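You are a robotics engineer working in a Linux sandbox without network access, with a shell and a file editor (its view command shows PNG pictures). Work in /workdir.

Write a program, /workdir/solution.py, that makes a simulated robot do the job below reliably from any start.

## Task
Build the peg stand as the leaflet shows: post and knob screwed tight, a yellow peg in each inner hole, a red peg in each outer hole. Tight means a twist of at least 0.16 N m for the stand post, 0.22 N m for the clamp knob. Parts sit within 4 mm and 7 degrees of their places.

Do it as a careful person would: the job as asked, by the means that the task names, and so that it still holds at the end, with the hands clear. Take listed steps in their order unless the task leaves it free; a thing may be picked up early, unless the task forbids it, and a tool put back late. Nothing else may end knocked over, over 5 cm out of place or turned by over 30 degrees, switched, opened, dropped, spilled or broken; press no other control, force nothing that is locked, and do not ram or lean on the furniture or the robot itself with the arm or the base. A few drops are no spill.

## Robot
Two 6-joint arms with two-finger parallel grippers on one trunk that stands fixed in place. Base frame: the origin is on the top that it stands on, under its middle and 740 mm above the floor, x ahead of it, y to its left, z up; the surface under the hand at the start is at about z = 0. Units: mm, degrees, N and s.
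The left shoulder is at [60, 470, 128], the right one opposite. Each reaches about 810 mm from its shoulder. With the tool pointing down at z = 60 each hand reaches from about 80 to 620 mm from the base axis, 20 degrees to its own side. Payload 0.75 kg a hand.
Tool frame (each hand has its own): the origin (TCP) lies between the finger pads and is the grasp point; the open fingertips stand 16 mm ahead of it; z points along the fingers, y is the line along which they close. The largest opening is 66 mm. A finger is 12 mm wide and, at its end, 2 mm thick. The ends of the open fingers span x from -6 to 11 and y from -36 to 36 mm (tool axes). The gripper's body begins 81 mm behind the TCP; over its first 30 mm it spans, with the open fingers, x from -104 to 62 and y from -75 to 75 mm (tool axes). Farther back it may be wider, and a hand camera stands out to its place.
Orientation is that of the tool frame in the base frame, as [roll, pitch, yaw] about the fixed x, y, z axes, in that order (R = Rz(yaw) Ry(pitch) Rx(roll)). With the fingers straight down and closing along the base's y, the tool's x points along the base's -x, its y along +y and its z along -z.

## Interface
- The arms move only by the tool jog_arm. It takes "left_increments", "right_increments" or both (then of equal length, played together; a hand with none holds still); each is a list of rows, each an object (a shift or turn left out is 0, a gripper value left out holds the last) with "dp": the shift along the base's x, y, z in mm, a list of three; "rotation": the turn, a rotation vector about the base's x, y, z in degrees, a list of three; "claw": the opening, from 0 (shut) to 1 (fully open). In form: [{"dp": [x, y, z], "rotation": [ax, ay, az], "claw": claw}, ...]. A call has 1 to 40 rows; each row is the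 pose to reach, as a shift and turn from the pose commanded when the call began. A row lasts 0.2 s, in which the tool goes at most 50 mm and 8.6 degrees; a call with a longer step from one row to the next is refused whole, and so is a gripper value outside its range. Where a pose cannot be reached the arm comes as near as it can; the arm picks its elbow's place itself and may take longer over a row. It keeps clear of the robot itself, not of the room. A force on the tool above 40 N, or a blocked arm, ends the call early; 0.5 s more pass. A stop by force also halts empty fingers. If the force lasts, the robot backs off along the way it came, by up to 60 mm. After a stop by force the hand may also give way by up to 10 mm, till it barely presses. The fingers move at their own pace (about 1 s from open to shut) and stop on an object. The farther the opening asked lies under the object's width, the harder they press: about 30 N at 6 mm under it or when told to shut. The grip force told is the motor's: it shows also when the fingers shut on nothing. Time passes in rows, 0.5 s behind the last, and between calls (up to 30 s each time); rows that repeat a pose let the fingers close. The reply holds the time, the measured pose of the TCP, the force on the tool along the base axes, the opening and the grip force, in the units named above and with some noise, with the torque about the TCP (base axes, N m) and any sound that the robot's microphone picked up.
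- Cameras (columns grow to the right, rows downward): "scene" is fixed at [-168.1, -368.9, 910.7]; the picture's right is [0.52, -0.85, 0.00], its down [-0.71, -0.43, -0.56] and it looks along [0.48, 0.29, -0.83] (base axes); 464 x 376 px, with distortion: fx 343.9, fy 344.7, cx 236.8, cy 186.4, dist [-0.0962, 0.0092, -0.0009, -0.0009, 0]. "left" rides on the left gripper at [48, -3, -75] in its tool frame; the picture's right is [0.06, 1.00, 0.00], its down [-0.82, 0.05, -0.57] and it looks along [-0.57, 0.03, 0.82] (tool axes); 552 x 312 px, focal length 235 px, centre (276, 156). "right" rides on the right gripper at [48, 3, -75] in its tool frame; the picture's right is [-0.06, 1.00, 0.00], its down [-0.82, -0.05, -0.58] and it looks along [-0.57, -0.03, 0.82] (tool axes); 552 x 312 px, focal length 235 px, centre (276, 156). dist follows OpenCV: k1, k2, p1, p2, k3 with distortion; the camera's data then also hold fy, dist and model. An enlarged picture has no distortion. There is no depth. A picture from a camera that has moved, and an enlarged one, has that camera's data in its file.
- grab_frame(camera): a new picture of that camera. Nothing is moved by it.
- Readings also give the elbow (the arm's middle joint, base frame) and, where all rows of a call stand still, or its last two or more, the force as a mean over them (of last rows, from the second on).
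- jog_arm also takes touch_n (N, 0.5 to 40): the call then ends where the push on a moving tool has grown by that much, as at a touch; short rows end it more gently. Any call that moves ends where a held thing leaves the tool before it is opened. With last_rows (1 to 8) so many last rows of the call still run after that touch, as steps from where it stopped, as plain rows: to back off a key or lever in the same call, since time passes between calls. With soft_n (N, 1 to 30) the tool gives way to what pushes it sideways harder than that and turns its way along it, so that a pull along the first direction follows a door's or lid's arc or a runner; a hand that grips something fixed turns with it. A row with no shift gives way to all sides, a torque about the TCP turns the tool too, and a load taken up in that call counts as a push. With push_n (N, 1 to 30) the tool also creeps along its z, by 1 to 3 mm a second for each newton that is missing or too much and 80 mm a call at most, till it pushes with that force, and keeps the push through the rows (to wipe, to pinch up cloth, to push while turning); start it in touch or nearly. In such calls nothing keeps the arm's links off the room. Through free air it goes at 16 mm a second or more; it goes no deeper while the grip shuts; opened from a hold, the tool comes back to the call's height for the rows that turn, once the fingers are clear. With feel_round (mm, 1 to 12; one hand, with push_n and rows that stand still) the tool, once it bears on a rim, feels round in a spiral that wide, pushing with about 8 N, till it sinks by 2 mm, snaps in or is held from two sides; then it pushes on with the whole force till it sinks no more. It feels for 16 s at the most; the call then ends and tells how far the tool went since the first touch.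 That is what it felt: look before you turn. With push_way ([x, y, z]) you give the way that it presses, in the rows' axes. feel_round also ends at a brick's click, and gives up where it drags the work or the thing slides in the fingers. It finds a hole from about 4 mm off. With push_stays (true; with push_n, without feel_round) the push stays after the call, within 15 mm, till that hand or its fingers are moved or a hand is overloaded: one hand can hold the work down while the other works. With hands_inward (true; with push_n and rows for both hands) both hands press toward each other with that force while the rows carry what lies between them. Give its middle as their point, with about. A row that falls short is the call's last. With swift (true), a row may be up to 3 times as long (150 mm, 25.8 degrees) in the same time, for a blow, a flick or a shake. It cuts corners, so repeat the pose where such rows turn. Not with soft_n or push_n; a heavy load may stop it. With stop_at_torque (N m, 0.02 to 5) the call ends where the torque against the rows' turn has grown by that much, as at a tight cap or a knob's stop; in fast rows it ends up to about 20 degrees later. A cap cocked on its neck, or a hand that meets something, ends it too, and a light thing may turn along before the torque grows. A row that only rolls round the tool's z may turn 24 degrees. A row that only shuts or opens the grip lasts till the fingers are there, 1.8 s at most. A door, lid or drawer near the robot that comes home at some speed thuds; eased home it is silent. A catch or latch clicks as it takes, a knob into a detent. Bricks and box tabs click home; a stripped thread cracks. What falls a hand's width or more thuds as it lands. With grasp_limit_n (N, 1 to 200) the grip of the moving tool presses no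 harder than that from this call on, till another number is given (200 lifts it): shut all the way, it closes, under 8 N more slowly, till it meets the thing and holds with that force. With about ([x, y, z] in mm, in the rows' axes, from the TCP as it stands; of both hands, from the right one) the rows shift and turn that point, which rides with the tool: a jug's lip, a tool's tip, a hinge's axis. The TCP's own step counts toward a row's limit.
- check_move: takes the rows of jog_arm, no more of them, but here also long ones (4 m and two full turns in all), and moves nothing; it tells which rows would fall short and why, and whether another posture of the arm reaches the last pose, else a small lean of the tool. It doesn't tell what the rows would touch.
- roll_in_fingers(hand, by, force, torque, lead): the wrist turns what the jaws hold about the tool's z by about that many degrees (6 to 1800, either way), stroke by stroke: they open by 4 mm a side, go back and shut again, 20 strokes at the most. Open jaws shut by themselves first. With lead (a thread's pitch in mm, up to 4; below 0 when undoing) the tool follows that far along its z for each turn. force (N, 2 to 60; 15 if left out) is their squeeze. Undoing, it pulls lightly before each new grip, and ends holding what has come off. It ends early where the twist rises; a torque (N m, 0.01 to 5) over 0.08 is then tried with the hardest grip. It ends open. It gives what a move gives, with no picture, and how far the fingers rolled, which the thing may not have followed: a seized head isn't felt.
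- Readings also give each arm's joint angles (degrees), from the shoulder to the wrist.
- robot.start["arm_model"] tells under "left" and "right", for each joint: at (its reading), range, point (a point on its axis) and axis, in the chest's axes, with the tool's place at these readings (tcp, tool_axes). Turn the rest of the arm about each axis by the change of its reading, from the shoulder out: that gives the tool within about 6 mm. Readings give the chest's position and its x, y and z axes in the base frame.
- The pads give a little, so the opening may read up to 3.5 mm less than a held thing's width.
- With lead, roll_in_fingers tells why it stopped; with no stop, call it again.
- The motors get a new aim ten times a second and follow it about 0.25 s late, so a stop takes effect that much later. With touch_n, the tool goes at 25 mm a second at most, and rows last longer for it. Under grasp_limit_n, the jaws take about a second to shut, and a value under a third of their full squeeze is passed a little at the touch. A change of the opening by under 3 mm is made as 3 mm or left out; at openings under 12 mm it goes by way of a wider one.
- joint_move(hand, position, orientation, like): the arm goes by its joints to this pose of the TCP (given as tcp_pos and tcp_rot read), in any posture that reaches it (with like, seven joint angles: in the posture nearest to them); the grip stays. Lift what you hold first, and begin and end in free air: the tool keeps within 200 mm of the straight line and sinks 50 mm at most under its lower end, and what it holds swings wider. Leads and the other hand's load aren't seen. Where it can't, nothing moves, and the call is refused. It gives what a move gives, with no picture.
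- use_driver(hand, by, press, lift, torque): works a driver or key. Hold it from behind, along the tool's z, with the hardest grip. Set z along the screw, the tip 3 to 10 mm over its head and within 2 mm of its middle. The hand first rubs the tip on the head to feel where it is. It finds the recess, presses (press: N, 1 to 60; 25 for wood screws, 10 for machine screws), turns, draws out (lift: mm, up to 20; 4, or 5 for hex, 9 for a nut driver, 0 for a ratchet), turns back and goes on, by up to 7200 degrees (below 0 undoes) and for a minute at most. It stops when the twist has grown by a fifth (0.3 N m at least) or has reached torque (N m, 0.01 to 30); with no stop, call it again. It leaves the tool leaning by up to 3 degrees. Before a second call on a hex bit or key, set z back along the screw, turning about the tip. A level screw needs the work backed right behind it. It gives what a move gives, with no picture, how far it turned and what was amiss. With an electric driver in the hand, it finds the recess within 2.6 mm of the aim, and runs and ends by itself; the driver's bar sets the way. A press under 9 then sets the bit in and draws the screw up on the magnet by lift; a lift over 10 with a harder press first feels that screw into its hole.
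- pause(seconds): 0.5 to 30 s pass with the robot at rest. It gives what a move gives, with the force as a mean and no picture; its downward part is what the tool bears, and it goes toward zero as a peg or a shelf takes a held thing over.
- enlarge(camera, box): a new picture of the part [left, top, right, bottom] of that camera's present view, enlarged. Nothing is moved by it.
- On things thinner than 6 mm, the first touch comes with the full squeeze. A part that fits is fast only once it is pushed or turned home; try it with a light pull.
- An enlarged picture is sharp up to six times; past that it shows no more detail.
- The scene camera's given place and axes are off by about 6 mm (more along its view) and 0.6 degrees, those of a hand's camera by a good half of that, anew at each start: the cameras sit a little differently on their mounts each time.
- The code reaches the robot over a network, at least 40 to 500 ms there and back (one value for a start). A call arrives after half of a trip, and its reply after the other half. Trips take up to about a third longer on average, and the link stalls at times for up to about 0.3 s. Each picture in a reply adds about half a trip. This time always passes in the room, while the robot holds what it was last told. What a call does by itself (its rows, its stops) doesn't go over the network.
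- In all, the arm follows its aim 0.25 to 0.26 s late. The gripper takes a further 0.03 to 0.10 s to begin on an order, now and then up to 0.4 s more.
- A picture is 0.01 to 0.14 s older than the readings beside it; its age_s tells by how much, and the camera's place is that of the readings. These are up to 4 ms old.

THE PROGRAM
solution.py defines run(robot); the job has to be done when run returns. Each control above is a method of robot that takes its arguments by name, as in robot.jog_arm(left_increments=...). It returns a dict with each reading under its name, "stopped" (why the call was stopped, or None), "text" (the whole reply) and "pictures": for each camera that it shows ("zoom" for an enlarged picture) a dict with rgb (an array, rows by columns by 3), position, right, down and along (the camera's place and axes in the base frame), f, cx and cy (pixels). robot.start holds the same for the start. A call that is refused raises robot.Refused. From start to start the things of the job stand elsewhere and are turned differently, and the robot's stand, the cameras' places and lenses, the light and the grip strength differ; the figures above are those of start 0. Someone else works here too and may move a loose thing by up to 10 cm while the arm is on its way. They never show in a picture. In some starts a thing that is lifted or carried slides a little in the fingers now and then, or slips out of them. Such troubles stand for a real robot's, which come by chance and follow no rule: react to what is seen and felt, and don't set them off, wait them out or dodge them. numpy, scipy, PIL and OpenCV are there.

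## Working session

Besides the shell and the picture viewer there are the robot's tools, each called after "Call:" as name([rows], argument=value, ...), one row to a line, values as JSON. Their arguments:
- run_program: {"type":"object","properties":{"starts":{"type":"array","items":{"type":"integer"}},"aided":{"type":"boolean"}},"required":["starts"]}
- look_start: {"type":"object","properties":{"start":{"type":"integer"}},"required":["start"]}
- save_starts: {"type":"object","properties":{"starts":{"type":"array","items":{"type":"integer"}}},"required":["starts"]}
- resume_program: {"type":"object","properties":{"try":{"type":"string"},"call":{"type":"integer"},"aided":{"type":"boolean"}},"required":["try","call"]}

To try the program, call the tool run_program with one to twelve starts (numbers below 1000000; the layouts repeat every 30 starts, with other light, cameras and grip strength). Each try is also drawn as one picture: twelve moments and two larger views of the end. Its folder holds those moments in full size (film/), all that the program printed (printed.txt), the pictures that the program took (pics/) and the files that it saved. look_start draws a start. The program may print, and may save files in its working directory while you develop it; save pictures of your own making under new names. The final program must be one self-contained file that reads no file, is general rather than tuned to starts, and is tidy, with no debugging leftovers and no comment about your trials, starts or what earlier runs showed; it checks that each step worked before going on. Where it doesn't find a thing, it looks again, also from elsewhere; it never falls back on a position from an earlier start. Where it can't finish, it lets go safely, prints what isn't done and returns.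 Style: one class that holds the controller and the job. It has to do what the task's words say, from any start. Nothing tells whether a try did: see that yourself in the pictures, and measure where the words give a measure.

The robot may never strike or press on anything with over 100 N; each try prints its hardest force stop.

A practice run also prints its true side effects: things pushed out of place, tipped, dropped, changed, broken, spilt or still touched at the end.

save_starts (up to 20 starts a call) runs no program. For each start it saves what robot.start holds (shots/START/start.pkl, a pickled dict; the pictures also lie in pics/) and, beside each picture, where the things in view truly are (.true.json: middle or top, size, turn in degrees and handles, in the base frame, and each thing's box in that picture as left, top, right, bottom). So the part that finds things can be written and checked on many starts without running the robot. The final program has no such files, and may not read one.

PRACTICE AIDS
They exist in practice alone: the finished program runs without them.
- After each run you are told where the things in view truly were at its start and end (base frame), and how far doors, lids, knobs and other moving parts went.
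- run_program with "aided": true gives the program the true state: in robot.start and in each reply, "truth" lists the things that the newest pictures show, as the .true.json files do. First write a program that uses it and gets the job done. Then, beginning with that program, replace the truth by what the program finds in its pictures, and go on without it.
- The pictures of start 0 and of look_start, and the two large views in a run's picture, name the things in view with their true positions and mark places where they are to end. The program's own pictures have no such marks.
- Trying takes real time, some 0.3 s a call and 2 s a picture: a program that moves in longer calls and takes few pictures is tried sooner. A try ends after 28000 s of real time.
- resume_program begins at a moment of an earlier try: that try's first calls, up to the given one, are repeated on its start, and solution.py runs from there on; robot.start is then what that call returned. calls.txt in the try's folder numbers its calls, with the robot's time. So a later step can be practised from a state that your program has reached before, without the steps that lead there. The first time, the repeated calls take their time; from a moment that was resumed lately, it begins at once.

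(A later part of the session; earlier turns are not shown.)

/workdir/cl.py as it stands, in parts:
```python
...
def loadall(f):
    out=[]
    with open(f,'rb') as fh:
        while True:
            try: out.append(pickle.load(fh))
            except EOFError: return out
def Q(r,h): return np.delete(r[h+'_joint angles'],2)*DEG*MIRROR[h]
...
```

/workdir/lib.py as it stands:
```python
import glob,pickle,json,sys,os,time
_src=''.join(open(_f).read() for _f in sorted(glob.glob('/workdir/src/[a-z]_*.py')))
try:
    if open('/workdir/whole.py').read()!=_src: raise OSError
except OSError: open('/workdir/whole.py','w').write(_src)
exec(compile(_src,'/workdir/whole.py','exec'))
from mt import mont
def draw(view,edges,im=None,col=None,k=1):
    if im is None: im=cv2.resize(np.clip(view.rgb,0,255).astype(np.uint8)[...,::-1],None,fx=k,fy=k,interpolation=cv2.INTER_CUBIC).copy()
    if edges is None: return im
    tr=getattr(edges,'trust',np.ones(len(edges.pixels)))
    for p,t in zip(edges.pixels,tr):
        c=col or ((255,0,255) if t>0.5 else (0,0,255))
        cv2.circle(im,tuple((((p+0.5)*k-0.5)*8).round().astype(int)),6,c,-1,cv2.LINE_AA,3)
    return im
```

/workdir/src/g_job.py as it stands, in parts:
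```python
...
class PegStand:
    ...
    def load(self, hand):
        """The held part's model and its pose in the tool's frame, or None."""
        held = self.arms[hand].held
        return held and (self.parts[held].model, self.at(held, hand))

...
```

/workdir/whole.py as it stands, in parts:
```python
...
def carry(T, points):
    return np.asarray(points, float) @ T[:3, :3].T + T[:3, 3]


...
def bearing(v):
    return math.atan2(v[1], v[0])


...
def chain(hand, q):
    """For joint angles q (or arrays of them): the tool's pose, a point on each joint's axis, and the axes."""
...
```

View /workdir/runs/038_start77/film.png

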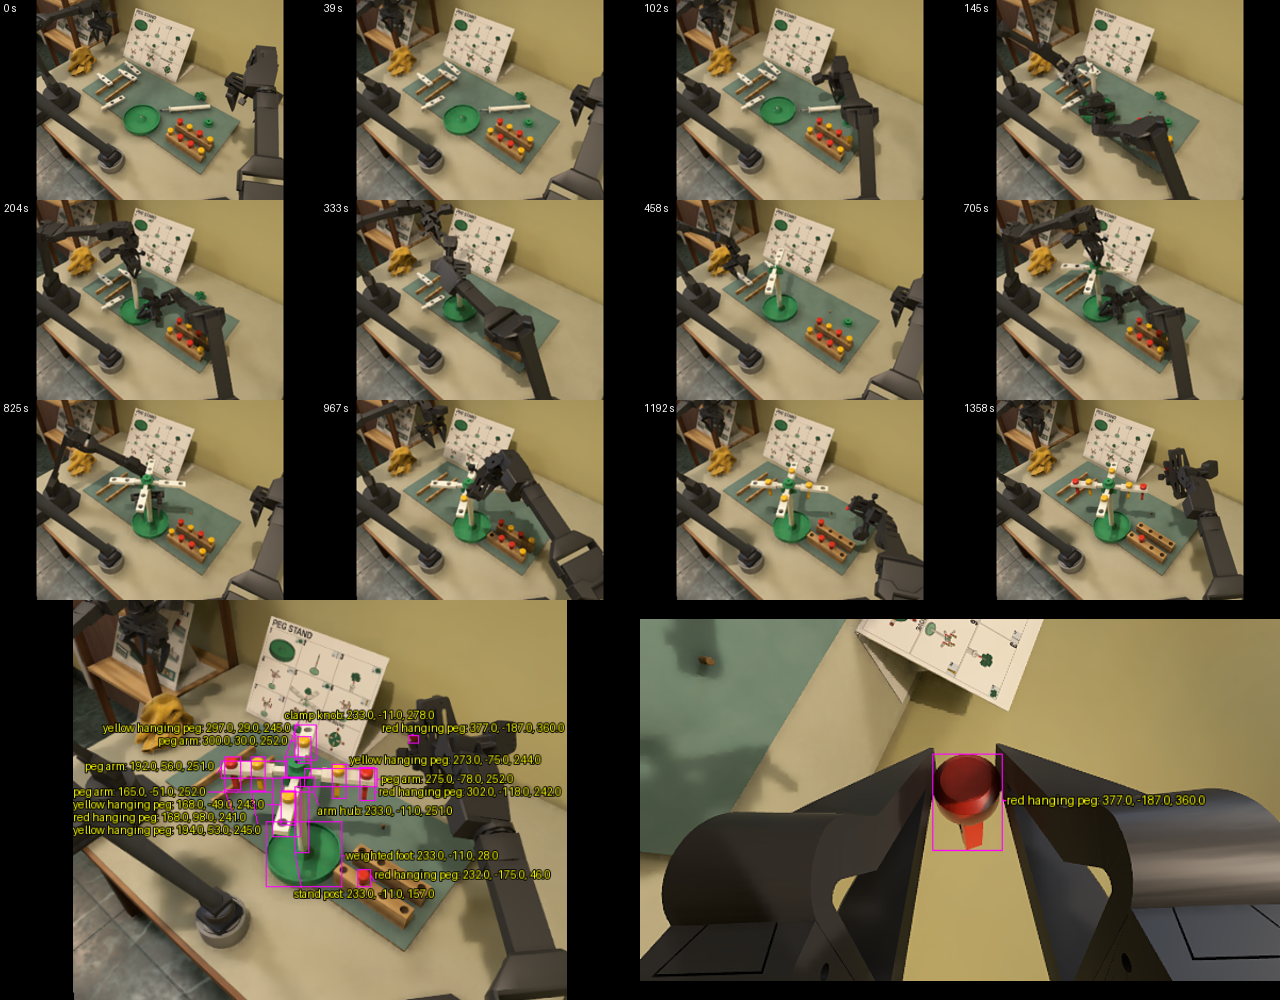

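```bash
cd /workdir && cat src/d_kin.py | sed -n 1,152p; cat cl.py
```

```text
# ---------------------------------------------------------------- the arms

HANDS = ("left", "right")
SHOULDER = {"left": np.array([60.0, 470.0, 128.0]), "right": np.array([60.0, -470.0, 128.0])}
MIRROR = {"left": np.array([-1, 1, 1, -1, 1, -1]), "right": np.ones(6)}
UPPER_ARM, FOREARM, HAND_LENGTH = np.array([59.55, 0.0, 300.0]), 300.0, 199.7
LINKS = np.array([0 * Z, UPPER_ARM, FOREARM * Z, 0 * Z, 0 * Z, HAND_LENGTH * Z])
JOINT_AXES = np.array([Z, Y, Y, Z, Y, Z])
JOINT_CROSS = np.array([cross_matrix(axis) for axis in JOINT_AXES])
BORNE = np.array([0.8, 0.75, 0.9]) * (np.arange(6)[:, None] <= [1, 2, 5])  # kg of upper arm, forearm and hand on each joint
HAND_WEIGHT_AT = np.array([-8.0, 0.0, -115.0, 1.0])
JOINT_RANGE = np.array([[-172, 172], [-101, 68], [20, 175], [-172, 172], [-103, 124], [-172, 172]]) * DEG
FRICTION = np.array([0.36, 0.55, 0.45, 0.18, 0.12, 0.36]) * DEG
ROLL_FRICTION = 0.09  # N m
GIVE = np.array([0.6, 0.15, 0.14, 0.9, 0.55, 0]) * DEG  # how far a joint gives for each N m
# What the readings don't know: joint offsets, flex for each N m, the base's pose, and a rest that changes on the way.
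ARM_ERRORS = np.r_[np.array([2, 1.5, 2, 4, 3, 2, 0.08, 0.2, 0.4, 0.4]) * DEG, spread((6, 4, 2), (0.3, 0.5, 0.3)),
                   spread(0.7, 0.12)]
LEVERS = np.array([450, 450, 350, 170, 200, 90])  # about how far (mm) the hand sweeps for a radian of each joint
TRAVEL_ROOM, STRAIGHT_WRIST = 22.0, 13 * DEG
ATTITUDES = pointing(*np.mgrid[0:360:15, 10:120:12, 0:360:30].reshape(3, -1) * DEG)
CLEAR_SIGHT = unit([-0.33, 0, 1])  # the line from a hand's camera (tool axes) that is farthest from the fingers


def other_hand(hand):
    return HANDS[1 - HANDS.index(hand)]


def chain(hand, q):
    """For joint angles q (or arrays of them): the tool's pose, a point on each joint's axis, and the axes."""
    sin, cos = np.sin(q)[..., None, None], np.cos(q)[..., None, None]
    turns = EYE + sin * JOINT_CROSS + (1 - cos) * (JOINT_CROSS @ JOINT_CROSS)
    R, p = EYE, SHOULDER[hand]
    points, axes = np.empty((2, *q.shape, 3))
    for i in range(6):
        points[..., i, :], axes[..., i, :] = p, R @ JOINT_AXES[i]
        R = R @ turns[..., i, :, :]
        p = p + R @ LINKS[i]
    return pose(p, R), points, axes


def link_poses(hand, q):
    """The poses of the upper arm and the forearm, with z along them."""
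    _, points, axes = chain(hand, q)
    ways = unit(points[2:4] - points[1:3])
    return [pose(p, np.c_[cross_matrix(axes[1]) @ way, axes[1], way]) for p, way in zip(points[1:3], ways)]


def postures(hand, T):
    """The joint angles (elbow up; both ways of the wrist) that give the tool these poses; nan if too far."""
    x, y, z = np.moveaxis(T[..., :3, 3] - HAND_LENGTH * T[..., :3, 2] - SHOULDER[hand], -1, 0)
    upper, kink, waist = norm(UPPER_ARM), math.atan2(UPPER_ARM[0], UPPER_ARM[2]), np.arctan2(y, x)
    bend = (x ** 2 + y ** 2 + z ** 2 - upper ** 2 - FOREARM ** 2) / (2 * upper * FOREARM)
    bend = np.arccos(np.where(np.abs(bend) < 1, bend, np.nan))
    lean = np.arctan2(np.hypot(x, y), z) - np.arctan2(FOREARM * np.sin(bend), upper + FOREARM * np.cos(bend))
    R = hinge(Y, -lean - bend) @ hinge(Z, -waist) @ T[..., :3, :3]
    return np.stack([np.stack([waist, lean - kink, bend + kink, np.arctan2(s * R[..., 1, 2], s * R[..., 0, 2]),
                               s * np.arccos(R[..., 2, 2].clip(-1, 1)), np.arctan2(s * R[..., 2, 1], -s * R[..., 2, 0])], -1)
                     for s in (1, -1)], -2)


def gravity_moments(tool, points, axes):
    """The moment (N m) of the arm's own weight about each joint."""
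    centres = np.concatenate([(points[..., 1:3, :] + points[..., 2:4, :]) / 2, (tool @ HAND_WEIGHT_AT)[..., None, :3]], -2)
    levers = BORNE @ centres - BORNE.sum(1)[:, None] * points
    return (axes[..., 1] * levers[..., 0] - axes[..., 0] * levers[..., 1]) * 9.81e-3


def friction(hand, q):
    """How far each joint trails its command when it moves: more for the two that bear the arm's weight."""
    load = np.abs(gravity_moments(*chain(hand, q))[1:3]) / [5.0, 3.2]
    return FRICTION * np.r_[1, 0.45 + 0.55 * load, 1, 1, 1]


def joint_command(hand, q, lag):
    """The pose to command so that the joints come to rest at q, each trailing by lag."""
    return chain(hand, q + lag - GIVE * gravity_moments(*chain(hand, q)))[0]


def strain(hand, q, force):
    """By how much the joints' commands must lead for the tool to press with this force."""
    tool, points, axes = chain(hand, q)
    return GIVE * (np.cross(axes, tool[:3, 3] - points) @ force) / 1000


def sharpen(hand, q, told):
    """Joint readings made finer with the reading of the tool's pose."""
    tool, points, axes = chain(hand, q)
    per_mm = 0.3 * DEG
    rows = np.vstack([np.cross(axes, tool[:3, 3] - points).T * per_mm, axes.T, np.eye(6)])
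    miss = np.r_[(told[:3, 3] - tool[:3, 3]) * per_mm, turn_vector(told @ inverse(tool)), np.zeros(6)]
    return q + np.linalg.lstsq(rows, miss, rcond=None)[0]


def joint_effects(hand, q):
    return np.c_[np.eye(6), np.diag(gravity_moments(*chain(hand, q)))[:, 1:5]]


def true_tool(arm, errors, q=None):
    """The tool's true pose at the readings q, and the twists by which the arm's errors move it."""
    effects = arm.effects if q is None else joint_effects(arm.hand, q)
    tool, points, axes = chain(arm.hand, (arm.q if q is None else q) + effects @ errors[:10])
    shoulder = pose(SHOULDER[arm.hand])
    T = shoulder @ nudge(errors[10:16]) @ inverse(shoulder) @ tool @ arm.residue
    T = pose(T[:3, 3] + errors[16:19], turn(errors[19:]) @ T[:3, :3])
    return T, np.c_[np.vstack([np.cross(points, axes).T, axes.T]) @ effects, adjoint(shoulder), adjoint(pose(T[:3, 3]))]


def reach(arm, T):
    """The readings, for both ways of the wrist, at which the tool is truly at these poses; nan if out of range."""
    shoulder = pose(SHOULDER[arm.hand])
    T = pose(T[..., :3, 3] - arm.errors[16:19], turn(-arm.errors[19:]) @ T[..., :3, :3])
    q = postures(arm.hand, shoulder @ inverse(shoulder @ nudge(arm.errors[10:16])) @ T @ inverse(arm.residue))
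    q = wrap(q - arm.errors[:6] - gravity_moments(*chain(arm.hand, q)) * np.r_[0, arm.errors[6:10], 0])
    return np.where((joint_margins(q) > 2 * DEG).all(-1, keepdims=True), q, np.nan)


def sweep(change):
    """About how far (mm) the hand moves, at most, when the joints change by so much."""
    return np.abs(change) @ LEVERS


def joint_margins(q):
    return np.minimum(q - JOINT_RANGE[:, 0], JOINT_RANGE[:, 1] - q)


def awkwardness(q):
    """A cost for postures near the joints' ends, with a stretched wrist or a twisted forearm; inf for nan."""
    tight = np.concatenate([16 * DEG - joint_margins(q), 28 * DEG - np.abs(q[..., 4:5])], -1).clip(0)
    cost = ((tight / (10 * DEG)) ** 2).sum(-1) + 0.15 * q[..., 3] ** 2
    return np.where(np.abs(q[..., 4]) > STRAIGHT_WRIST, cost, np.inf)


def nearest(arm, T, start):
    """The readings nearest to start at which the tool is at T, or None."""
    return min((q for q in reach(arm, T) if np.isfinite(q).all()), key=lambda q: norm(q - start), default=None)


def edge_toward(arm, T, start):
    """Readings close to start at which the tool is as nearly at T as can be, and by how much (mm) it misses."""
    q, weights = start, np.r_[np.ones(3), np.full(3, 100.0)]
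    for _ in range(5):
        tool, twists = true_tool(arm, arm.errors, q)
        rows = weights[:, None] * (adjoint(pose(-tool[:3, 3])) @ twists[:, :6])
        miss = weights * np.r_[T[:3, 3] - tool[:3, 3], turn_vector(T @ inverse(tool))]
        step = np.linalg.solve(rows.T @ rows + 4 * np.eye(6), rows.T @ miss + 4 * (start - q))
        q = np.clip(q + step.clip(-0.3, 0.3), *(JOINT_RANGE + [-2 * DEG, 2 * DEG]).T)
        if np.abs(step).max() < 1e-4:
            break
    return q, norm(miss)
"""cl.py run from to: the calls, with joints and forces"""
from lib import *
np.set_printoptions(linewidth=200,suppress=True,precision=0)
def loadall(f):
    out=[]
    with open(f,'rb') as fh:
        while True:
            try: out.append(pickle.load(fh))
            except EOFError: return out
def Q(r,h): return np.delete(r[h+'_joint angles'],2)*DEG*MIRROR[h]
def col(h,q,op=66):
    """least distance of hand and forearm from the trunk's column, and where"""
    P=np.vstack([carry(chain(h,q)[0],gripper_skin(op)),carry(link_poses(h,q)[1],FOREARM_BODY.skin)])
    c=clearance(TRUNK.planes,P); i=c.argmin(); return c[i],P[i],i>=len(gripper_skin(op))
if __name__=='__main__':
    for n,name,k,r in loadall(f'runs/{sys.argv[1]}/calls.pkl'):
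        if int(sys.argv[2])<=n<=int(sys.argv[3]):
            h=k.get('hand') or ('left' if 'left_increments' in k else 'right')
            c=col(h,Q(r,h))
            print(n,name[:5],h[0],len(k.get(h+'_increments',[])),Q(r,h)/DEG,np.array(r[h+'_tcp_pos']),'F',np.array(r[h+'_force']),r[h+'_gripper_width'],'trunk %.0f'%c[0],c[1],c[2],(r['stopped'] or '')[:60])
```

```bash
cd /workdir && cat > t23.py <<'E'
from cl import *
import glob
def matof(run):
    fs=sorted(glob.glob(f'runs/{run}/ck_*.pkl'))
    d=pickle.load(open(fs[0],'rb')); return d['mat']
for run in ['014_start12']+[os.path.basename(x) for x in sorted(glob.glob('runs/03[68]_*'))]:
    try: M=matof(run); C=loadall(f'runs/{run}/calls.pkl')
    except Exception as e: print(run,e); continue
    rows=[]
    for n,name,k,r in C:
        q=Q(r,'right'); e=chain('right',q)[1][2]; rows.append((n,*e,*carry(inverse(M),e)[:2],*q[:3]/DEG))
    rows=np.array(rows)
    i=rows[:,5].argmin()
    print(run,'mat',M[:2,3],'%.0f'%(bearing(M[:3,0])/DEG),'most',rows[i])
    if run=='038_start77':
        for r in rows:
            if r[0] in (545,546,547,548,549,550,793,794,796,797,812,813,814,815,816,820): print('   ',r)
E
python t23.py; grep -n "^\[21[2-5] " runs/014_start12/log.txt | cut -c1-300
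```

```text
014_start12 list index out of range
036_start60 mat [346. -27.] -7 most [ 678.   29. -551.  421. -255. -557.   69.  -28.  101.]
036_start64 mat [353. -34.] -9 most [ 314.   38. -553.  421. -229. -562.   75.  -28.  122.]
036_start68 mat [354.  37.] -0 most [ 307.   40. -508.  431. -313. -545.   63.  -19.  110.]
036_start71 mat [361. -15.] -4 most [ 366.   -4. -516.  423. -329. -526.   36.  -26.  106.]
036_start72 mat [362. -14.] -4 most [ 244.  -12. -568.  409. -334. -579.   54.  -35.  145.]
036_start73 mat [351.   2.] 3 most [ 623.   40. -521.  429. -335. -508.   68.  -22.   94.]
036_start75 mat [391.  20.] -1 most [ 660.   43. -513.  430. -338. -539.   68.  -20.   94.]
036_start76 mat [386.  53.] -1 most [ 146.  -17. -483.  424. -389. -546.   10.  -26.   96.]
036_start77 mat [361.  73.] -0 most [ 484.  -70. -496.  403. -428. -571.   11.  -37.   87.]
036_start82 mat [394.  10.] 4 most [ 351.    8. -544.  420. -423. -525.   55.  -28.  109.]
038_start2 mat [399.  -4.] 1 most [ 719.    2. -591.  403. -409. -578.   64.  -37.  156.]
038_start60 mat [346. -27.] -7 most [ 733.   43. -585.  411. -237. -589.   82.  -34.  125.]
038_start61 mat [362. -16.] -9 most [ 502.   59. -580.  413. -208. -605.   90.  -32.  116.]
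038_start64 mat [353. -35.] -9 most [ 622.   67. -593.  408. -195. -596.   93.  -35.  132.]
038_start68 mat [354.  37.] -0 most [ 609.   57. -580.  413. -296. -618.   89.  -32.  101.]
038_start71 mat [362. -16.] -4 most [ 554.   91. -573.  414. -231. -575.  107.  -32.  114.]
038_start72 mat [361. -14.] -4 most [ 326.    7. -567.  413. -316. -577.   61.  -32.  123.]
038_start73 mat [351.  -0.] 3 most [ 534.   50. -596.  406. -328. -582.   85.  -36.  113.]
038_start75 mat [391.  20.] -1 most [ 703.   45. -572.  416. -335. -598.   82.  -31.  154.]
038_start76 mat [386.  53.] -1 most [ 835.   50. -550.  423. -321. -612.   83.  -26.  108.]
038_start77 mat [361.  74.] -0 most [ 743.   60. -531.  428. -296. -607.   90.  -23.  110.]
    [ 545.   61. -469.  434. -296. -544.   58.  -11.  125.]
    [ 547.   16. -522.  426. -341. -599.   50.  -24.  100.]
    [ 548.   82. -423.  429. -275. -499.   65.   -1.   68.]
    [ 550.   82. -423.  429. -275. -499.   65.   -1.   68.]
    [ 793.   39. -483.  433. -318. -559.   32.  -16.  162.]
    [ 794.  -23. -521.  418. -379. -597.   32.  -30.  157.]
    [ 796.   -2. -509.  425. -358. -585.   32.  -25.  145.]
    [ 797.    6. -505.  427. -351. -581.   33.  -23.  141.]
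    [ 812.  -25. -519.  418. -381. -596.   30.  -30.  134.]
    [ 813.  -19. -521.  419. -376. -598.   33.  -29.  128.]
    [ 814.  -12. -522.  421. -368. -598.   36.  -28.  119.]
    [ 815.   -9. -522.  421. -366. -598.   37.  -28.  115.]
    [ 816.   -7. -521.  422. -364. -598.   37.  -27.  114.]
    [ 820.    1. -521.  424. -356. -597.   40.  -26.  111.]
038_start82 mat [394.  10.] 4 most [   4.  -56. -524.  406. -486. -502.   25.  -36.  109.]
1:[214 300s]   <jog_arm> stopped in row 4 (right hand): the arm was blocked (upper arm on something outside); the commanded pose is now the measured one the right upper arm leant on something, up to 52 N | hardest press of base, trunk or arm so far: 47 N | stopped in row 4 (right hand): the arm was 
```

```bash
cd /workdir && ./lg 038_start76 125 142 190 | grep -vE " see s"; echo; ./lg 038_start73 432 442 190| grep -vE " see s"; echo;  ./lg 038_start2 678 688 190 | grep -vE " see "; python cl.py 038_start2 680 688;  ./lg 038_start60 227 232 260 | grep -vE " see "
```

```text
[125 258s] glide r [0. 0. -5.] err [1. 0.1 4.] [0.2 -0.5 -0.] F [5.7 6.9 11.9] push
[126 260s] jaws l 48.0 -> 48.4 0.0
[127 262s] roll l 0 twist 0.07 F [-5.1 13.3 -2.2] open 48.0
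[128 262s] see l f307 chi 27 foot:25 post:38 hub:80 mat [80]
[128 262s] post true [319. 110. 157.] tilt 0 yaw -164 err [-25.9 -7.4 0.7] dtilt 0.3
[129 262s] see l f282 chi 47 foot:87 post:70 hub:71 mat [86]
[130 265s] glide l [12.2 -1.6 -12.8] err [-7.5 -4.9 4.6] [-0.7 0.2 -0.9] F [-10.6 8. 12.3] 
[131 266s] glide l [7.5 4.9 -4.6] err [-7.1 -4.8 4.4] [-0.7 0.1 -1.] F [-13.5 7.5 19.] 
[132 267s] glide l [7.1 4.8 -4.4] err [-6.9 -4.8 4.6] [-0.7 -0. -1.] F [-16.1 7.6 20.6] 
[133 269s] <jog_arm> stopped in row 1 (left hand): the force on the tool passed its limit at 40 N (the readings are from after the stop); the commanded pose is now the measured one stopped i
[133 269s] jaws l 0 -> 25.1 1.1
[134 271s] jaws l 47.1 -> 47.1 0.0
[135 272s] jaws l 48.0 -> 47.1 0.1
[136 274s] glide l [0. 0. 25.] err [0.4 0.5 5.1] [-0.5 -0.5 0.1] F [-6.3 9.3 -6.6] 
[137 275s] glide r [0. 0. 20.] err [5.7 13.1 36.6] [3.7 -0.6 -1.1] F [-0.5 -0.6 -4.2] 
[138 276s] glide r [19.7 -22. 18.9] err [2. 0. -1.6] [0.3 -0.1 -0.2] F [8.7 10.9 -2.5] 
[138 276s] TROUBLE the post is not rightly between the fingers ['screw', '<genexpr>', 'tighten', 'take_head', 'grip']
[140 276s] STEP screw ('post',)
[142 283s] travel l park [7.6 -23.8 99.9 1.9 105.2 7.4] calls 2 miss 1.8 cpu 0.1

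[432 740s] see l f416 chi 4 foot:81 knob:83 arm2:79 arm3:85 arm4:82 mat [87, 88]
[432 740s] knob true [253. 76. 283.] tilt 0 yaw 20 err [4.2 -0.7 -0.3] dtilt 1.1
[433 742s] glide l [-1. -0.2 -1.2] err [-0.3 0.8 -2.9] [0.7 0.3 0.4] F [6.2 -10.6 5.4] 
[434 743s] glide l [0.3 -0.8 2.9] err [-1.6 -0.9 2.2] [-0.6 0.2 -0.6] F [4.3 -7.6 2.6] 
[435 744s] glide l [1.6 0.9 -2.2] err [0.1 1.2 -4.] [1. 0.1 0.3] F [-1.4 2. -0.1] 
[436 745s] jaws l 0 -> 45.5 10.7
[437 746s] jaws l 47.3 -> 47.6 0.0
[438 747s] jaws l 47.8 -> 47.6 0.1
[439 749s] glide l [0. 0. 25.] err [0.3 -0.6 1.1] [-0.1 -0.1 -0.1] F [-5.5 12.5 -9.7] 
[440 750s] glide r [0. 0. 20.] err [0.4 -0. -2.2] [-0.3 -0.1 0.1] F [1.3 2. -4.1] 
[441 752s] glide r [24.4 -15.2 20.] err [0.2 -0. 1.2] [0.1 0.5 -0.1] F [0.3 0.6 -5.4] 
[441 752s] TROUBLE the knob is not rightly between the fingers ['screw', '<genexpr>', 'stroke', 'take_head', 'grip']
[442 753s] glide r [28. -17.4 22.6] err [-0.1 0.4 -0.4] [0.1 -0.2 -0.2] F [-0.8 -0.6 -5.] 

[678 1192s] glide r [10.6 12.1 -12.7] err [0. 0.1 -0.6] [-0.1 -0.2 -0.] F [-5.4 -1.4 1.8] 
[679 1193s] jaws r 0 -> 23.6 33.1
[680 1195s] glide r [0. 0. 60.] err [1.9 -2.1 1.2] [0.1 0. -0.8] F [1.2 0.4 -5.6] 
[681 1195s] red 2 true [348. -300. 107.] tilt 0 yaw -90 err [6. -0.8 0.7] dtilt 1.1
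[681 1195s] picked, slip [0.1 -0.1 -1.1] [-0.3 0.1 3.2]
[681 1195s] INSERT red 2 right arm 1 0 cost 2.2
[683 1202s] travel r insert [40.7 34.8 22.8 38.8 84.2 -35.8] calls 2 miss 13.6 cpu 0.2
[684 1202s] red 2 true [411. 15. 326.] tilt 1 yaw -53 err [4.5 0.5 0.5] dtilt -0.6
[685 1202s] jaws l 66 -> 66.1 0.0
[686 1207s] travel l watch [-57.4 -6.6 97.2 17.3 33.5 -85.7] calls 1 miss 7.2 cpu 0.0
[687 1207s] red 2 true [411. 15. 326.] tilt 1 yaw -53 err [4.4 0.4 1.4] dtilt -0.1
[687 1207s] arm 1 true [374. -12. 252.] tilt 1 yaw 39 err [5.4 -1.1 -0.1] dtilt 0.4 | tip [-3. -1.5 85.2] lean [-1.7 -1.6] sd [1.1 0.5 0.5]
[687 1207s] TROUBLE the right hand cannot follow its path ['fit_part', 'insert', 'insert', 'glide', 'glide', 'follow']
[688 1209s] jaws r 0 -> 23.2 33.6
680 jog_a r 8 [ 12. -24. 142.  63.  33. -77.] [ 354. -308.  158.] F [ 1.  0. -6.] 23.6 trunk 98 [ 206. -422.  262.] False 
682 jog_a r 7 [ -4. -38. 128.  48.  64. -62.] [ 319. -355.  283.] F [-1.  1. -4.] 23.6 trunk 125 [ 232. -430.  293.] False 
683 jog_a r 15 [ 41.  34.  24.  39.  84. -36.] [412.  -2. 379.] F [-8. -9. -7.] 23.6 trunk 158 [ 242. -361.  320.] True 
685 jog_a l 1 [ 10. -24. 100.  -2. 104.   7.] [279. 499. 300.] F [ 5. -1.  4.] 66.1 trunk 154 [269. 463. 303.] False 
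686 jog_a l 20 [-58.  -7.  97.  18.  34. -86.] [350.  73. 324.] F [-2.  6. -2.] 66.1 trunk 225 [193. 241. 395.] True 
688 jog_a r 1 [ 41.  34.  24.  39.  84. -36.] [412.  -2. 380.] F [-9. -8. -6.] 23.2 trunk 158 [ 242. -360.  319.] True 
[227 484s] jaws l 0 -> 25.9 33.1
[228 487s] glide l [0. 0. 60.] err [-1.2 -1. -0.5] [-0.3 0.3 -0.3] F [-0.1 -0.1 -5.2] 
[229 487s] arm 3 true [375. 236. 86.] tilt 0 yaw -98 err [-8.3 -6.3 1.6] dtilt 0.3
[229 487s] picked, slip [0.1 1. -0.3] [-0. -0.5 0.6]
[229 487s] INSERT arm 3 left hub 3 cost 0.0
[230 490s] <jog_arm> stopped in row 7 (left hand): the held thing left the tool; the commanded pose is now the measured one stopped in row 7 (left hand): the held thing left the tool; the commanded pose is now the measured one
[230 490s] TROUBLE the left arm was stopped on its way ['fit_part', 'insert', 'insert', 'travel', 'travel', '<genexpr>', 'swing']
[231 492s] jaws l 0 -> 0.0 25.9
```

```bash
cd /workdir && ./lg 038_start76 84 125 170 | grep -vE " see s|jaws"; python cl.py 038_start76 119 127; echo; ./lg 038_start73 403 432 170| grep -vE " see |jaws"; python cl.py 038_start73 430 436
```

```text
[84 170s] see r f352 chi 25 foot:82 post:84 arm2:86 mat [83, 82]
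[86 175s] glide r [-34.1 31.5 -24.3] err [1.3 0.4 -0.4] [-0.1 -0. -0.1] F [-4. -7.2 2.2] 
[87 176s] glide r [0. 0. -10.] err [0.8 0.7 5.4] [0.4 -0.2 -0.3] F [0.8 1.9 19.4] push
[90 183s] travel l screw [-57.9 18.1 51.8 2. 111.1 -150.] calls 2 miss 6.9 cpu 0.2
[91 183s] see l f452 chi 30 foot:88 post:77 arm1:82 arm2:84 arm4:85 mat [86, 88, 87]
[91 183s] post true [289. 105. 161.] tilt 0 yaw -163 err [2.9 -2.1 1.3] dtilt 0.0
[92 185s] glide l [-0.3 -0.9 -31.6] err [-0.3 -0.9 0.4] [0. -0.1 0.3] F [6.5 -8.7 5.9] 
[94 187s] roll l -150 twist -0.04 F [1.7 -3. 0.9] open 47.7
[95 187s] see l f330 chi 3 foot:88 post:77 arm1:88 arm2:84 arm4:83 mat [87, 88, 86]
[95 187s] post true [289. 105. 161.] tilt 0 yaw -164 err [2.9 -2.3 1.] dtilt 0.2
[96 189s] glide l [0.2 0.5 -20.5] err [-0.1 0.6 -1.5] [0.2 0. -0.2] F [5.3 -9.4 4.5] 
[97 190s] glide l [0.1 -0.6 1.5] err [-1. -0.7 0.] [-0.2 0.3 0.3] F [-2.4 2.5 -3.9] 
[98 191s] glide l [1. 0.7 -0.] err [0.7 0.4 0.1] [0.1 -0.2 -0.3] F [4.5 -8.7 3.7] 
[100 199s] roll l 150 twist 0.04 F [3.6 -7.2 6.3] open 31.0
[102 204s] roll l -150 twist 0.01 F [3.5 -6.2 3.6] open 48.0
[103 204s] see l f259 chi 2 foot:88 post:75 arm2:85 arm4:85 mat [87, 89, 87]
[103 204s] post true [289. 105. 160.] tilt 0 yaw -103 err [2.9 -2.3 0.9] dtilt 0.2
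[104 206s] glide l [-0.4 1.4 -3.] err [-0.6 1.8 -3.1] [0.8 0.6 -0.1] F [4.9 -10.2 4.3] 
[105 208s] glide l [0.6 -1.8 3.1] err [1.1 1. -0.1] [0. -0.2 -0.] F [1.6 -2.3 -2.9] 
[106 209s] glide l [-1.1 -1. 0.1] err [-1.1 -0.8 1.7] [-0.6 -0.1 0.1] F [-1.2 3.9 -0.8] 
[108 218s] roll l 150 twist 0.03 F [-0.7 2.2 -1.1] open 31.0
[110 223s] roll l -149 twist -0.03 F [-3.2 5.4 -2.8] open 48.0
[111 223s] see l f244 chi 1 foot:88 post:79 arm2:85 arm4:84 mat [87, 89, 87]
[111 223s] post true [289. 105. 159.] tilt 0 yaw -42 err [2.9 -2.3 0.9] dtilt 0.2
[112 225s] glide l [2.2 -3. 1.6] err [1.9 -2. 2.2] [-0.3 -0.3 -0.] F [-4.4 8.9 -5.4] 
[113 226s] glide l [-1.9 2. -2.2] err [-0.8 0. 1.] [-0.3 0.2 -0.1] F [3.5 -4.8 1.1] 
[114 227s] glide l [0.8 -0. -1.] err [0.7 -0.4 -1.4] [0. -0. 0.] F [-3.2 7.4 -3.3] 
[116 238s] roll l 150 twist 0.02 F [-2.5 4.8 0.] open 31.0
[118 242s] roll l -150 twist -0.03 F [-2.3 5.3 -4.9] open 48.0
[119 242s] see l f243 chi 1 foot:88 post:77 arm2:85 arm4:84 mat [87, 87]
[119 242s] post true [289. 105. 158.] tilt 0 yaw 20 err [3. -2.5 0.9] dtilt 0.2
[120 244s] glide l [0.6 -1.5 3.9] err [2.1 -2.1 4.6] [-0.7 -0.6 -0.2] F [-0.6 1.2 -5.5] 
[121 245s] glide l [-2.1 2.1 -4.6] err [-1. -0.1 -1.2] [-0.1 0.2 0.2] F [6.4 -8.8 4.7] 
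[122 247s] glide l [1. 0.1 1.2] err [-0.4 1. 0.3] [0.4 0.1 -0.3] F [-4.8 6.9 -4.9] 
[124 257s] <jog_arm> stopped in row 25 (left hand): the held thing left the tool; the commanded pose is now the measured one stopped in row 25 (left hand): the held thing
[124 257s] roll l 145 twist -0.09 F [5.4 -1.9 1.7] open 13.9
[125 258s] glide r [0. 0. -5.] err [1. 0.1 4.] [0.2 -0.5 -0.] F [5.7 6.9 11.9] push
120 jog_a l 3 [ -58.   15.   66.    2.   99. -150.] [296. 107. 248.] F [-1.  1. -6.] 48.0 trunk 193 [ 94. 347. 363.] True 
121 jog_a l 3 [ -58.   15.   67.    2.   99. -150.] [292. 109. 242.] F [ 6. -9.  5.] 48.0 trunk 194 [ 93. 348. 364.] True 
122 jog_a l 3 [ -58.   15.   67.    2.  100. -150.] [293. 110. 244.] F [-5.  7. -5.] 48.0 trunk 193 [ 94. 347. 363.] True 
123 jog_a l 1 [ -58.   15.   67.    2.   99. -150.] [294. 109. 244.] F [-1. -0.  1.] 31.0 trunk 193 [ 94. 347. 363.] True 
124 jog_a l 25 [-57.  15.  66.   3.  98. 146.] [308. 111. 246.] F [ 5. -2.  2.] 13.9 trunk 193 [ 97. 348. 363.] True stopped in row 25 (left hand): the held thing left the tool;
125 jog_a r 3 [  52.   48.   69.   62.   71. -110.] [263.  66.  43.] F [ 6.  7. 12.] 3.7 trunk 168 [ 170. -268.  264.] True 
126 jog_a l 1 [-56.  15.  66.   4.  98. 146.] [313. 115. 246.] F [ 3. -4.  3.] 48.4 trunk 193 [ 98. 348. 363.] True 
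127 jog_a l 7 [-56.  15.  64.   5. 101.   0.] [315. 124. 260.] F [-5. 13. -2.] 48.0 trunk 193 [ 98. 349. 363.] True 

[403 676s] glide r [0. 0. -10.] err [-0.4 0.7 4.] [0.5 0.1 -0.1] F [-4.6 -4.9 21.6] push
[405 681s] travel l screw [-64.4 19.7 38.2 2.5 113.5 -150.] calls 1 miss 7.5 cpu 0.1
[406 681s] knob true [253. 76. 286.] tilt 0 yaw -168 err [3.8 -0.9 -0.2] dtilt 0.6
[407 683s] glide l [0.2 -1.9 -31.2] err [1.2 -1.2 0.6] [0.1 -0.4 0.5] F [-5.1 12.7 -9.3] 
[409 685s] roll l -150 twist 0.07 F [-0.6 2.1 -1.3] open 48.1
[410 685s] knob true [253. 76. 286.] tilt 0 yaw -168 err [3.9 -0.6 -0.3] dtilt 0.7
[411 686s] glide l [-1.2 2.4 -20.1] err [1. -0.1 -1.2] [-0. -0.2 0.] F [6.1 -13.8 8.] 
[412 688s] glide l [-1. 0.1 1.2] err [0.3 0.1 0.9] [0.1 -0.1 0.1] F [-3.9 12.3 -8.3] 
[414 698s] roll l 150 twist 0.08 F [-1.4 3.3 -0.7] open 29.9
[416 703s] roll l -149 twist 0.02 F [-2. 3.5 -2.9] open 48.1
[417 703s] knob true [253. 76. 285.] tilt 0 yaw -108 err [4. -0.5 -0.5] dtilt 0.8
[418 704s] glide l [1. 0.4 0.5] err [0.5 -0.6 3.4] [-0.3 -0.2 0.1] F [-0.5 3. -6.2] 
[419 706s] glide l [-0.5 0.6 -3.4] err [0.2 -0. -2.4] [0.2 0. 0.1] F [4.9 -13.6 8.5] 
[420 707s] glide l [-0.2 0. 2.4] err [-0. 0.4 -0.4] [0.3 0.1 -0.3] F [-6. 11. -8.3] 
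[422 717s] roll l 149 twist 0.07 F [-2.4 5.1 -1.5] open 31.3
[424 722s] roll l -150 twist -0.01 F [-2. 3.4 -4.3] open 48.1
[425 722s] knob true [253. 76. 284.] tilt 0 yaw -41 err [4.2 -0.6 -0.3] dtilt 1.0
[426 723s] glide l [3.6 -2.1 1.5] err [1.1 -0.2 4.1] [-0.5 -0.5 0.3] F [-5.9 11. -7.6] 
[427 724s] glide l [-1.1 0.2 -4.1] err [-0. 0. -0.4] [-0. -0. -0.3] F [-1.3 3.9 -2.9] 
[429 736s] roll l 149 twist 0.03 F [0.1 -1.5 -0.3] open 31.3
[431 740s] roll l -150 twist -0.03 F [1.1 -2.1 2.2] open 47.3
[432 740s] knob true [253. 76. 283.] tilt 0 yaw 20 err [4.2 -0.7 -0.3] dtilt 1.1
430 jog_a l 1 [-64.  20.  48.   2. 111. 150.] [257.  75. 298.] F [-2.  5. -3.] 47.3 trunk 174 [152. 108. 375.] False 
431 jog_a l 14 [ -64.   20.   48.    3.  111. -150.] [258.  75. 300.] F [ 1. -2.  2.] 47.3 trunk 178 [ 94. 314. 348.] True 
433 jog_a l 3 [ -65.   20.   49.    3.  111. -150.] [256.  75. 295.] F [  6. -11.   5.] 47.3 trunk 178 [ 93. 315. 348.] True 
434 jog_a l 3 [ -65.   20.   48.    2.  110. -150.] [255.  74. 300.] F [ 4. -8.  3.] 47.3 trunk 179 [ 93. 316. 349.] True 
435 jog_a l 3 [ -65.   20.   49.    3.  111. -150.] [257.  76. 294.] F [-1.  2. -0.] 47.3 trunk 178 [ 93. 315. 348.] True 
436 jog_a l 1 [ -65.   20.   49.    3.  111. -151.] [257.  76. 294.] F [ 1. -4.  6.] 45.5 trunk 177 [ 94. 315. 347.] True 
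```

```bash
cd /workdir && grep -h -A1 -E "<jog_arm> stopped.*(torque|left the tool|twist)" runs/038*/log.txt | grep -E "roll" | sed -E 's/ +/ /g' | cut -c1-90 | paste - - | head -20; ./lg 038_start76 214 289 150 | grep -E "tip|glide|travel|PICK|INSERT|PUT" | sed -E 's/true.*\|//; s/\] \[[-0-9. ]+\] F/] F/' | head -70;  ./lg 038_start76 540 552 170
```

```text
[149 266s] roll l 31 twist 0.12 F [ 0.5 0.4 -0.6] open 31.5	[476 798s] roll l -76 twist 0.17 F [-3.5 5.7 -6.1] open 30.0
[138 308s] roll l 32 twist 0.26 F [ 2.3 -2.2 1.8] open 31.2	[438 952s] roll l -59 twist 0.18 F [1.6 0.1 0.7] open 30.7
[125 257s] roll l 29 twist 0.13 F [ 2.6 -4.1 2.5] open 29.4	[425 850s] roll l -60 twist 0.14 F [ 2.1 -3.3 5.3] open 30.2
[130 226s] roll l 32 twist 0.22 F [ 2.5 -2.8 2.4] open 31.1	[481 783s] roll l -76 twist 0.21 F [ 1.8 -2.2 2.7] open 30.1
[136 239s] roll l 38 twist 0.18 F [ 1.9 -3.3 2.5] open 31.1	[421 733s] roll l -56 twist 0.17 F [ 4. -5.7 8.1] open 30.0
[150 284s] roll l 28 twist 0.14 F [-2.7 5.2 -0.4] open 31.2	[481 897s] roll l -34 twist 0.10 F [-4.1 7.3 -0.9] open 30.2
[137 303s] roll l 23 twist 0.26 F [ 0.9 -1.3 1. ] open 31.2	[467 988s] roll l -15 twist 0.21 F [-0.3 2.2 0.3] open 30.3
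[157 277s] roll l 27 twist 0.29 F [-0.3 -1. 1.9] open 31.0	[494 863s] roll l -72 twist -0.01 F [-3. 6. 0.3] open 30.2
[141 270s] roll l 32 twist 0.22 F [ 1.1 -1.3 1.4] open 31.2	[464 871s] roll l -77 twist 0.11 F [-0.1 -0.8 1.9] open 30.4
[124 257s] roll l 145 twist -0.09 F [ 5.4 -1.9 1.7] open 13.9	[159 309s] roll l -144 twist 0.11 F [0.2 0.1 0.6] open 31.6
[502 909s] roll l -31 twist 0.07 F [ 5.7 -6.3 8.3] open 30.1	[140 253s] roll l 125 twist -0.07 F [ 3.8 -2.6 -0.8] open 10.1
[431 758s] roll l -74 twist 0.12 F [-3.3 4.7 -0.6] open 31.7	[178 328s] roll l 31 twist 0.19 F [ 1.6 -2.2 1.3] open 31.2
[214 393s] PICK arm 4 left cost 0.3 w 27 T [90.5 0. -19.5] tilt 180
[216 397s] travel l pick [-54.2 -18.7 140. 2. 59.4 15.2] calls 1 miss 8.4 cpu 0.0
[218 400s] glide l [-0.1 0.6 -35.3] err [-0.2 1.2 0.5] F [-0.3 -1.4 2.8] 
[220 402s] glide l [-0.4 -1.5 -19.9] err [0.5 -0. 0.2] F [2.3 0. 3.7] 
[222 405s] glide l [0. 0. 60.] err [0.7 0. 0.5] F [0.6 1.3 -5.2] 
[227 420s] travel l regrip [-53.9 8.7 57.9 -19.4 60.2 142.2] calls 4 miss 5.6 cpu 0.1
[228 420s] PICK arm 4 right cost 0.0 w 27 T [48.4 0. 0.3] tilt 40
[235 431s] travel r pick [54.6 9.1 111. 1.1 -72.5 93.6] calls 6 miss 4.3 cpu 0.1
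[237 433s] glide r [13.3 21.7 22.2] err [0.1 -1.1 -0.3] F [-4. -8.1 -0.9] 
[239 436s] glide r [8.1 12.9 14.] err [0.2 0.2 0.8] F [-5.4 -7.6 -0.6] 
[242 440s] glide l [-12.2 44.9 29.3] err [-1.6 -0.1 1.9] F [5.9 -7.6 6.5] 
[244 449s] travel l park [7.9 -23.6 99.7 2.2 105.5 7.6] calls 2 miss 3.9 cpu 0.1
[245 449s] INSERT arm 4 right hub 2 cost 0.0
[250 458s] travel r insert [72.6 22.3 52.6 -15.9 69.7 28.] calls 5 miss 10.0 cpu 0.1
[253 463s] travel l watch [-52.6 -22.6 105.1 -5.3 53.1 9.2] calls 1 miss 7.7 cpu 0.0
[254 463s] hub  tip [1.5 2.7 47.8] lean [0.9 -0.4] sd [0.5 0.8 0.4]
[255 466s] glide r [-0.4 3.1 -17.1] err [-0.7 0.3 -1.9] F [0. 2.9 4.2] 
[257 466s] hub  tip [0.7 -0.3 27.4] lean [-0.4 -0.2] sd [0.4 0.6 0.3]
[258 468s] glide r [0.6 0. -0.7] err [0.2 -0.1 -0.2] F [2.9 12.7 3.5] 
[259 469s] glide r [-0.2 0.1 -2.8] err [0.8 -0.3 0.5] F [5. 14. 5.3] 
[260 470s] glide r [-0.7 0.3 -3.] err [-1.5 -0.6 -3.3] F [-3.1 -7.4 0.] 
[261 472s] glide r [1.5 0.6 11.8] err [0.8 1.4 4.8] F [-4.6 -12.9 -1.3] 
[262 473s] glide r [-0.7 -1.4 -10.8] err [-0.3 0.5 -0.9] F [4.4 14.7 5.7] 
[263 474s] glide r [0.4 -0.5 -1.6] err [0.3 -2. -3.2] F [-2. -5.4 -0.3] 
[264 476s] glide r [-0.3 2. 11.7] err [0.1 0. 3.8] F [-4.8 -13. -0.6] 
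[265 477s] glide r [-0. -0. -9.8] err [-0.9 0.4 -0.4] F [4. 13.8 5.5] 
[266 478s] glide r [0.9 -0.4 -2.1] err [-0.7 1.1 2.2] F [3.3 10.9 3.8] 
[267 480s] glide r [0.1 -0. -13.] err [-0.3 -0.9 6.3] F [4.5 11. 7.3] push
[268 480s] hub  tip [-0.4 -1. 17.5] lean [0.6 0.3] sd [0.4 0.7 0.4]
[269 482s] glide r [0.1 0. -8.8] err [0.3 -0.6 8.3] F [3.6 10. 8.2] push
[270 482s] hub  tip [-0.5 -0.7 17.5] lean [1.5 0.5] sd [0.4 0.7 0.4]
[271 484s] glide r [0. 0. 14.5] err [-0.6 -0.1 -3.8] F [-4.2 -12.1 -0.5] 
[273 484s] hub  tip [0.5 -0.5 28.6] lean [1.8 0.6] sd [0.4 0.7 0.4]
[274 486s] glide r [1.6 0.4 2.7] err [-0.4 -0.1 1.] F [-4.7 -12.8 -1.8] 
[276 486s] hub  tip [0.3 -0.1 31.1] lean [0.1 0.2] sd [0.3 0.5 0.3]
[277 489s] glide r [0.3 0.3 -4.] err [0.4 -0.3 4.4] F [0.5 1.5 3.6] 
[278 490s] glide r [-0.4 0.3 -7.4] err [0.8 -0. -1.1] F [4.9 10.7 5.5] 
[279 491s] glide r [-0.8 0. -1.4] err [-0.4 1. -3.3] F [4.9 11.4 4.2] 
[280 493s] glide r [0.3 -1. 11.8] err [-1.2 0.1 1.1] F [-4.3 -12. -0.8] 
[281 494s] glide r [1.2 -0.1 -7.1] err [1. 0.4 -1.4] F [4.2 13.5 5.4] 
[282 495s] glide r [-1. -0.4 -1.1] err [-0.2 -0.4 0.1] F [4.4 13.3 5.5] 
[283 497s] glide r [0.1 -0. -10.8] err [0.6 -1.2 1.2] F [4. 13.6 5.2] push
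[284 497s] hub  tip [0.9 1.3 11.7] lean [-0.2 0.1] sd [0.5 0.8 0.4]
[285 499s] glide r [0.1 -0. -13.2] err [-0.4 -0.5 1.5] F [4.3 14.6 5.1] push
[286 499s] hub  tip [1.2 1.4 -0.4] lean [-0. 0.3] sd [0.5 0.8 0.5]
[288 503s] glide r [-23.3 -26.4 42.2] err [1.5 -1.2 -1.7] F [1.8 8. 0.2] 
[289 503s] hub  tip [-0.4 -0.1 0.4] lean [3.6 0.2] sd [0.4 0.8 0.5]
[289 503s] PICK arm 2 left cost 1.2 w 27 T [44. 0. 1.1] tilt 20
[540 984s] glide l [-5.6 -2.6 2.] err [1.4 1. -2.1] [0.4 0.3 0.5] F [4.9 4.2 -8.4] push
[541 985s] glide l [0. 0. 0.] err [-1.4 -0.6 0.1] [0.1 0.6 0.4] F [-1.5 15. -3.] 
[542 986s] jaws l 66 -> 66.0 0.1
[543 988s] glide l [-44.1 -14.3 29.5] err [0.6 0.2 -3.1] [0.5 -0.3 -0.2] F [0.5 14. -0.2] 
[544 988s] see s f458 chi 9 foot:78 post:89 hub:76 knob:83 y2:76 r2:84 r3:74 r4:61 arm1:83 arm2:82 arm3:89 arm4:86 mat [86, 77, 62, 74, 77]
[545 988s] see l f292 chi 10 foot:86 post:89 r1:73 mat [79, 46]
[545 988s] STEP fit_part ('yellow',)
[545 988s] PICK yellow 3 right cost 0.1 w 25 T [1.1 -4.1 84.3] tilt 30
[545 988s] TROUBLE no free way for the left hand ['fit_part', 'pick', 'pick', 'park', 'travel', 'travel']
[546 1019s] glide l [-32.3 -10.6 21.1] err [0.4 0.9 -0.3] [-0.1 -0. 0.1] F [1.9 15.1 -0.7] 
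[547 1019s] see s f458 chi 9 foot:80 post:88 hub:73 knob:85 y2:75 r2:85 r3:73 r4:63 arm1:84 arm2:82 arm3:89 arm4:86 mat [85, 76, 63, 74]
[548 1019s] see s f934 chi 24 foot:77 post:89 hub:76 knob:81 y2:77 y4:78 r2:77 r3:79 r4:71 arm1:87 arm2:84 arm3:88 arm4:88 mat [81, 80, 80]
[548 1019s] STEP fit_part ('yellow',)
[548 1019s] PICK yellow 1 right cost 0.1 w 25 T [-3.2 -0.9 80.3] tilt 40
```

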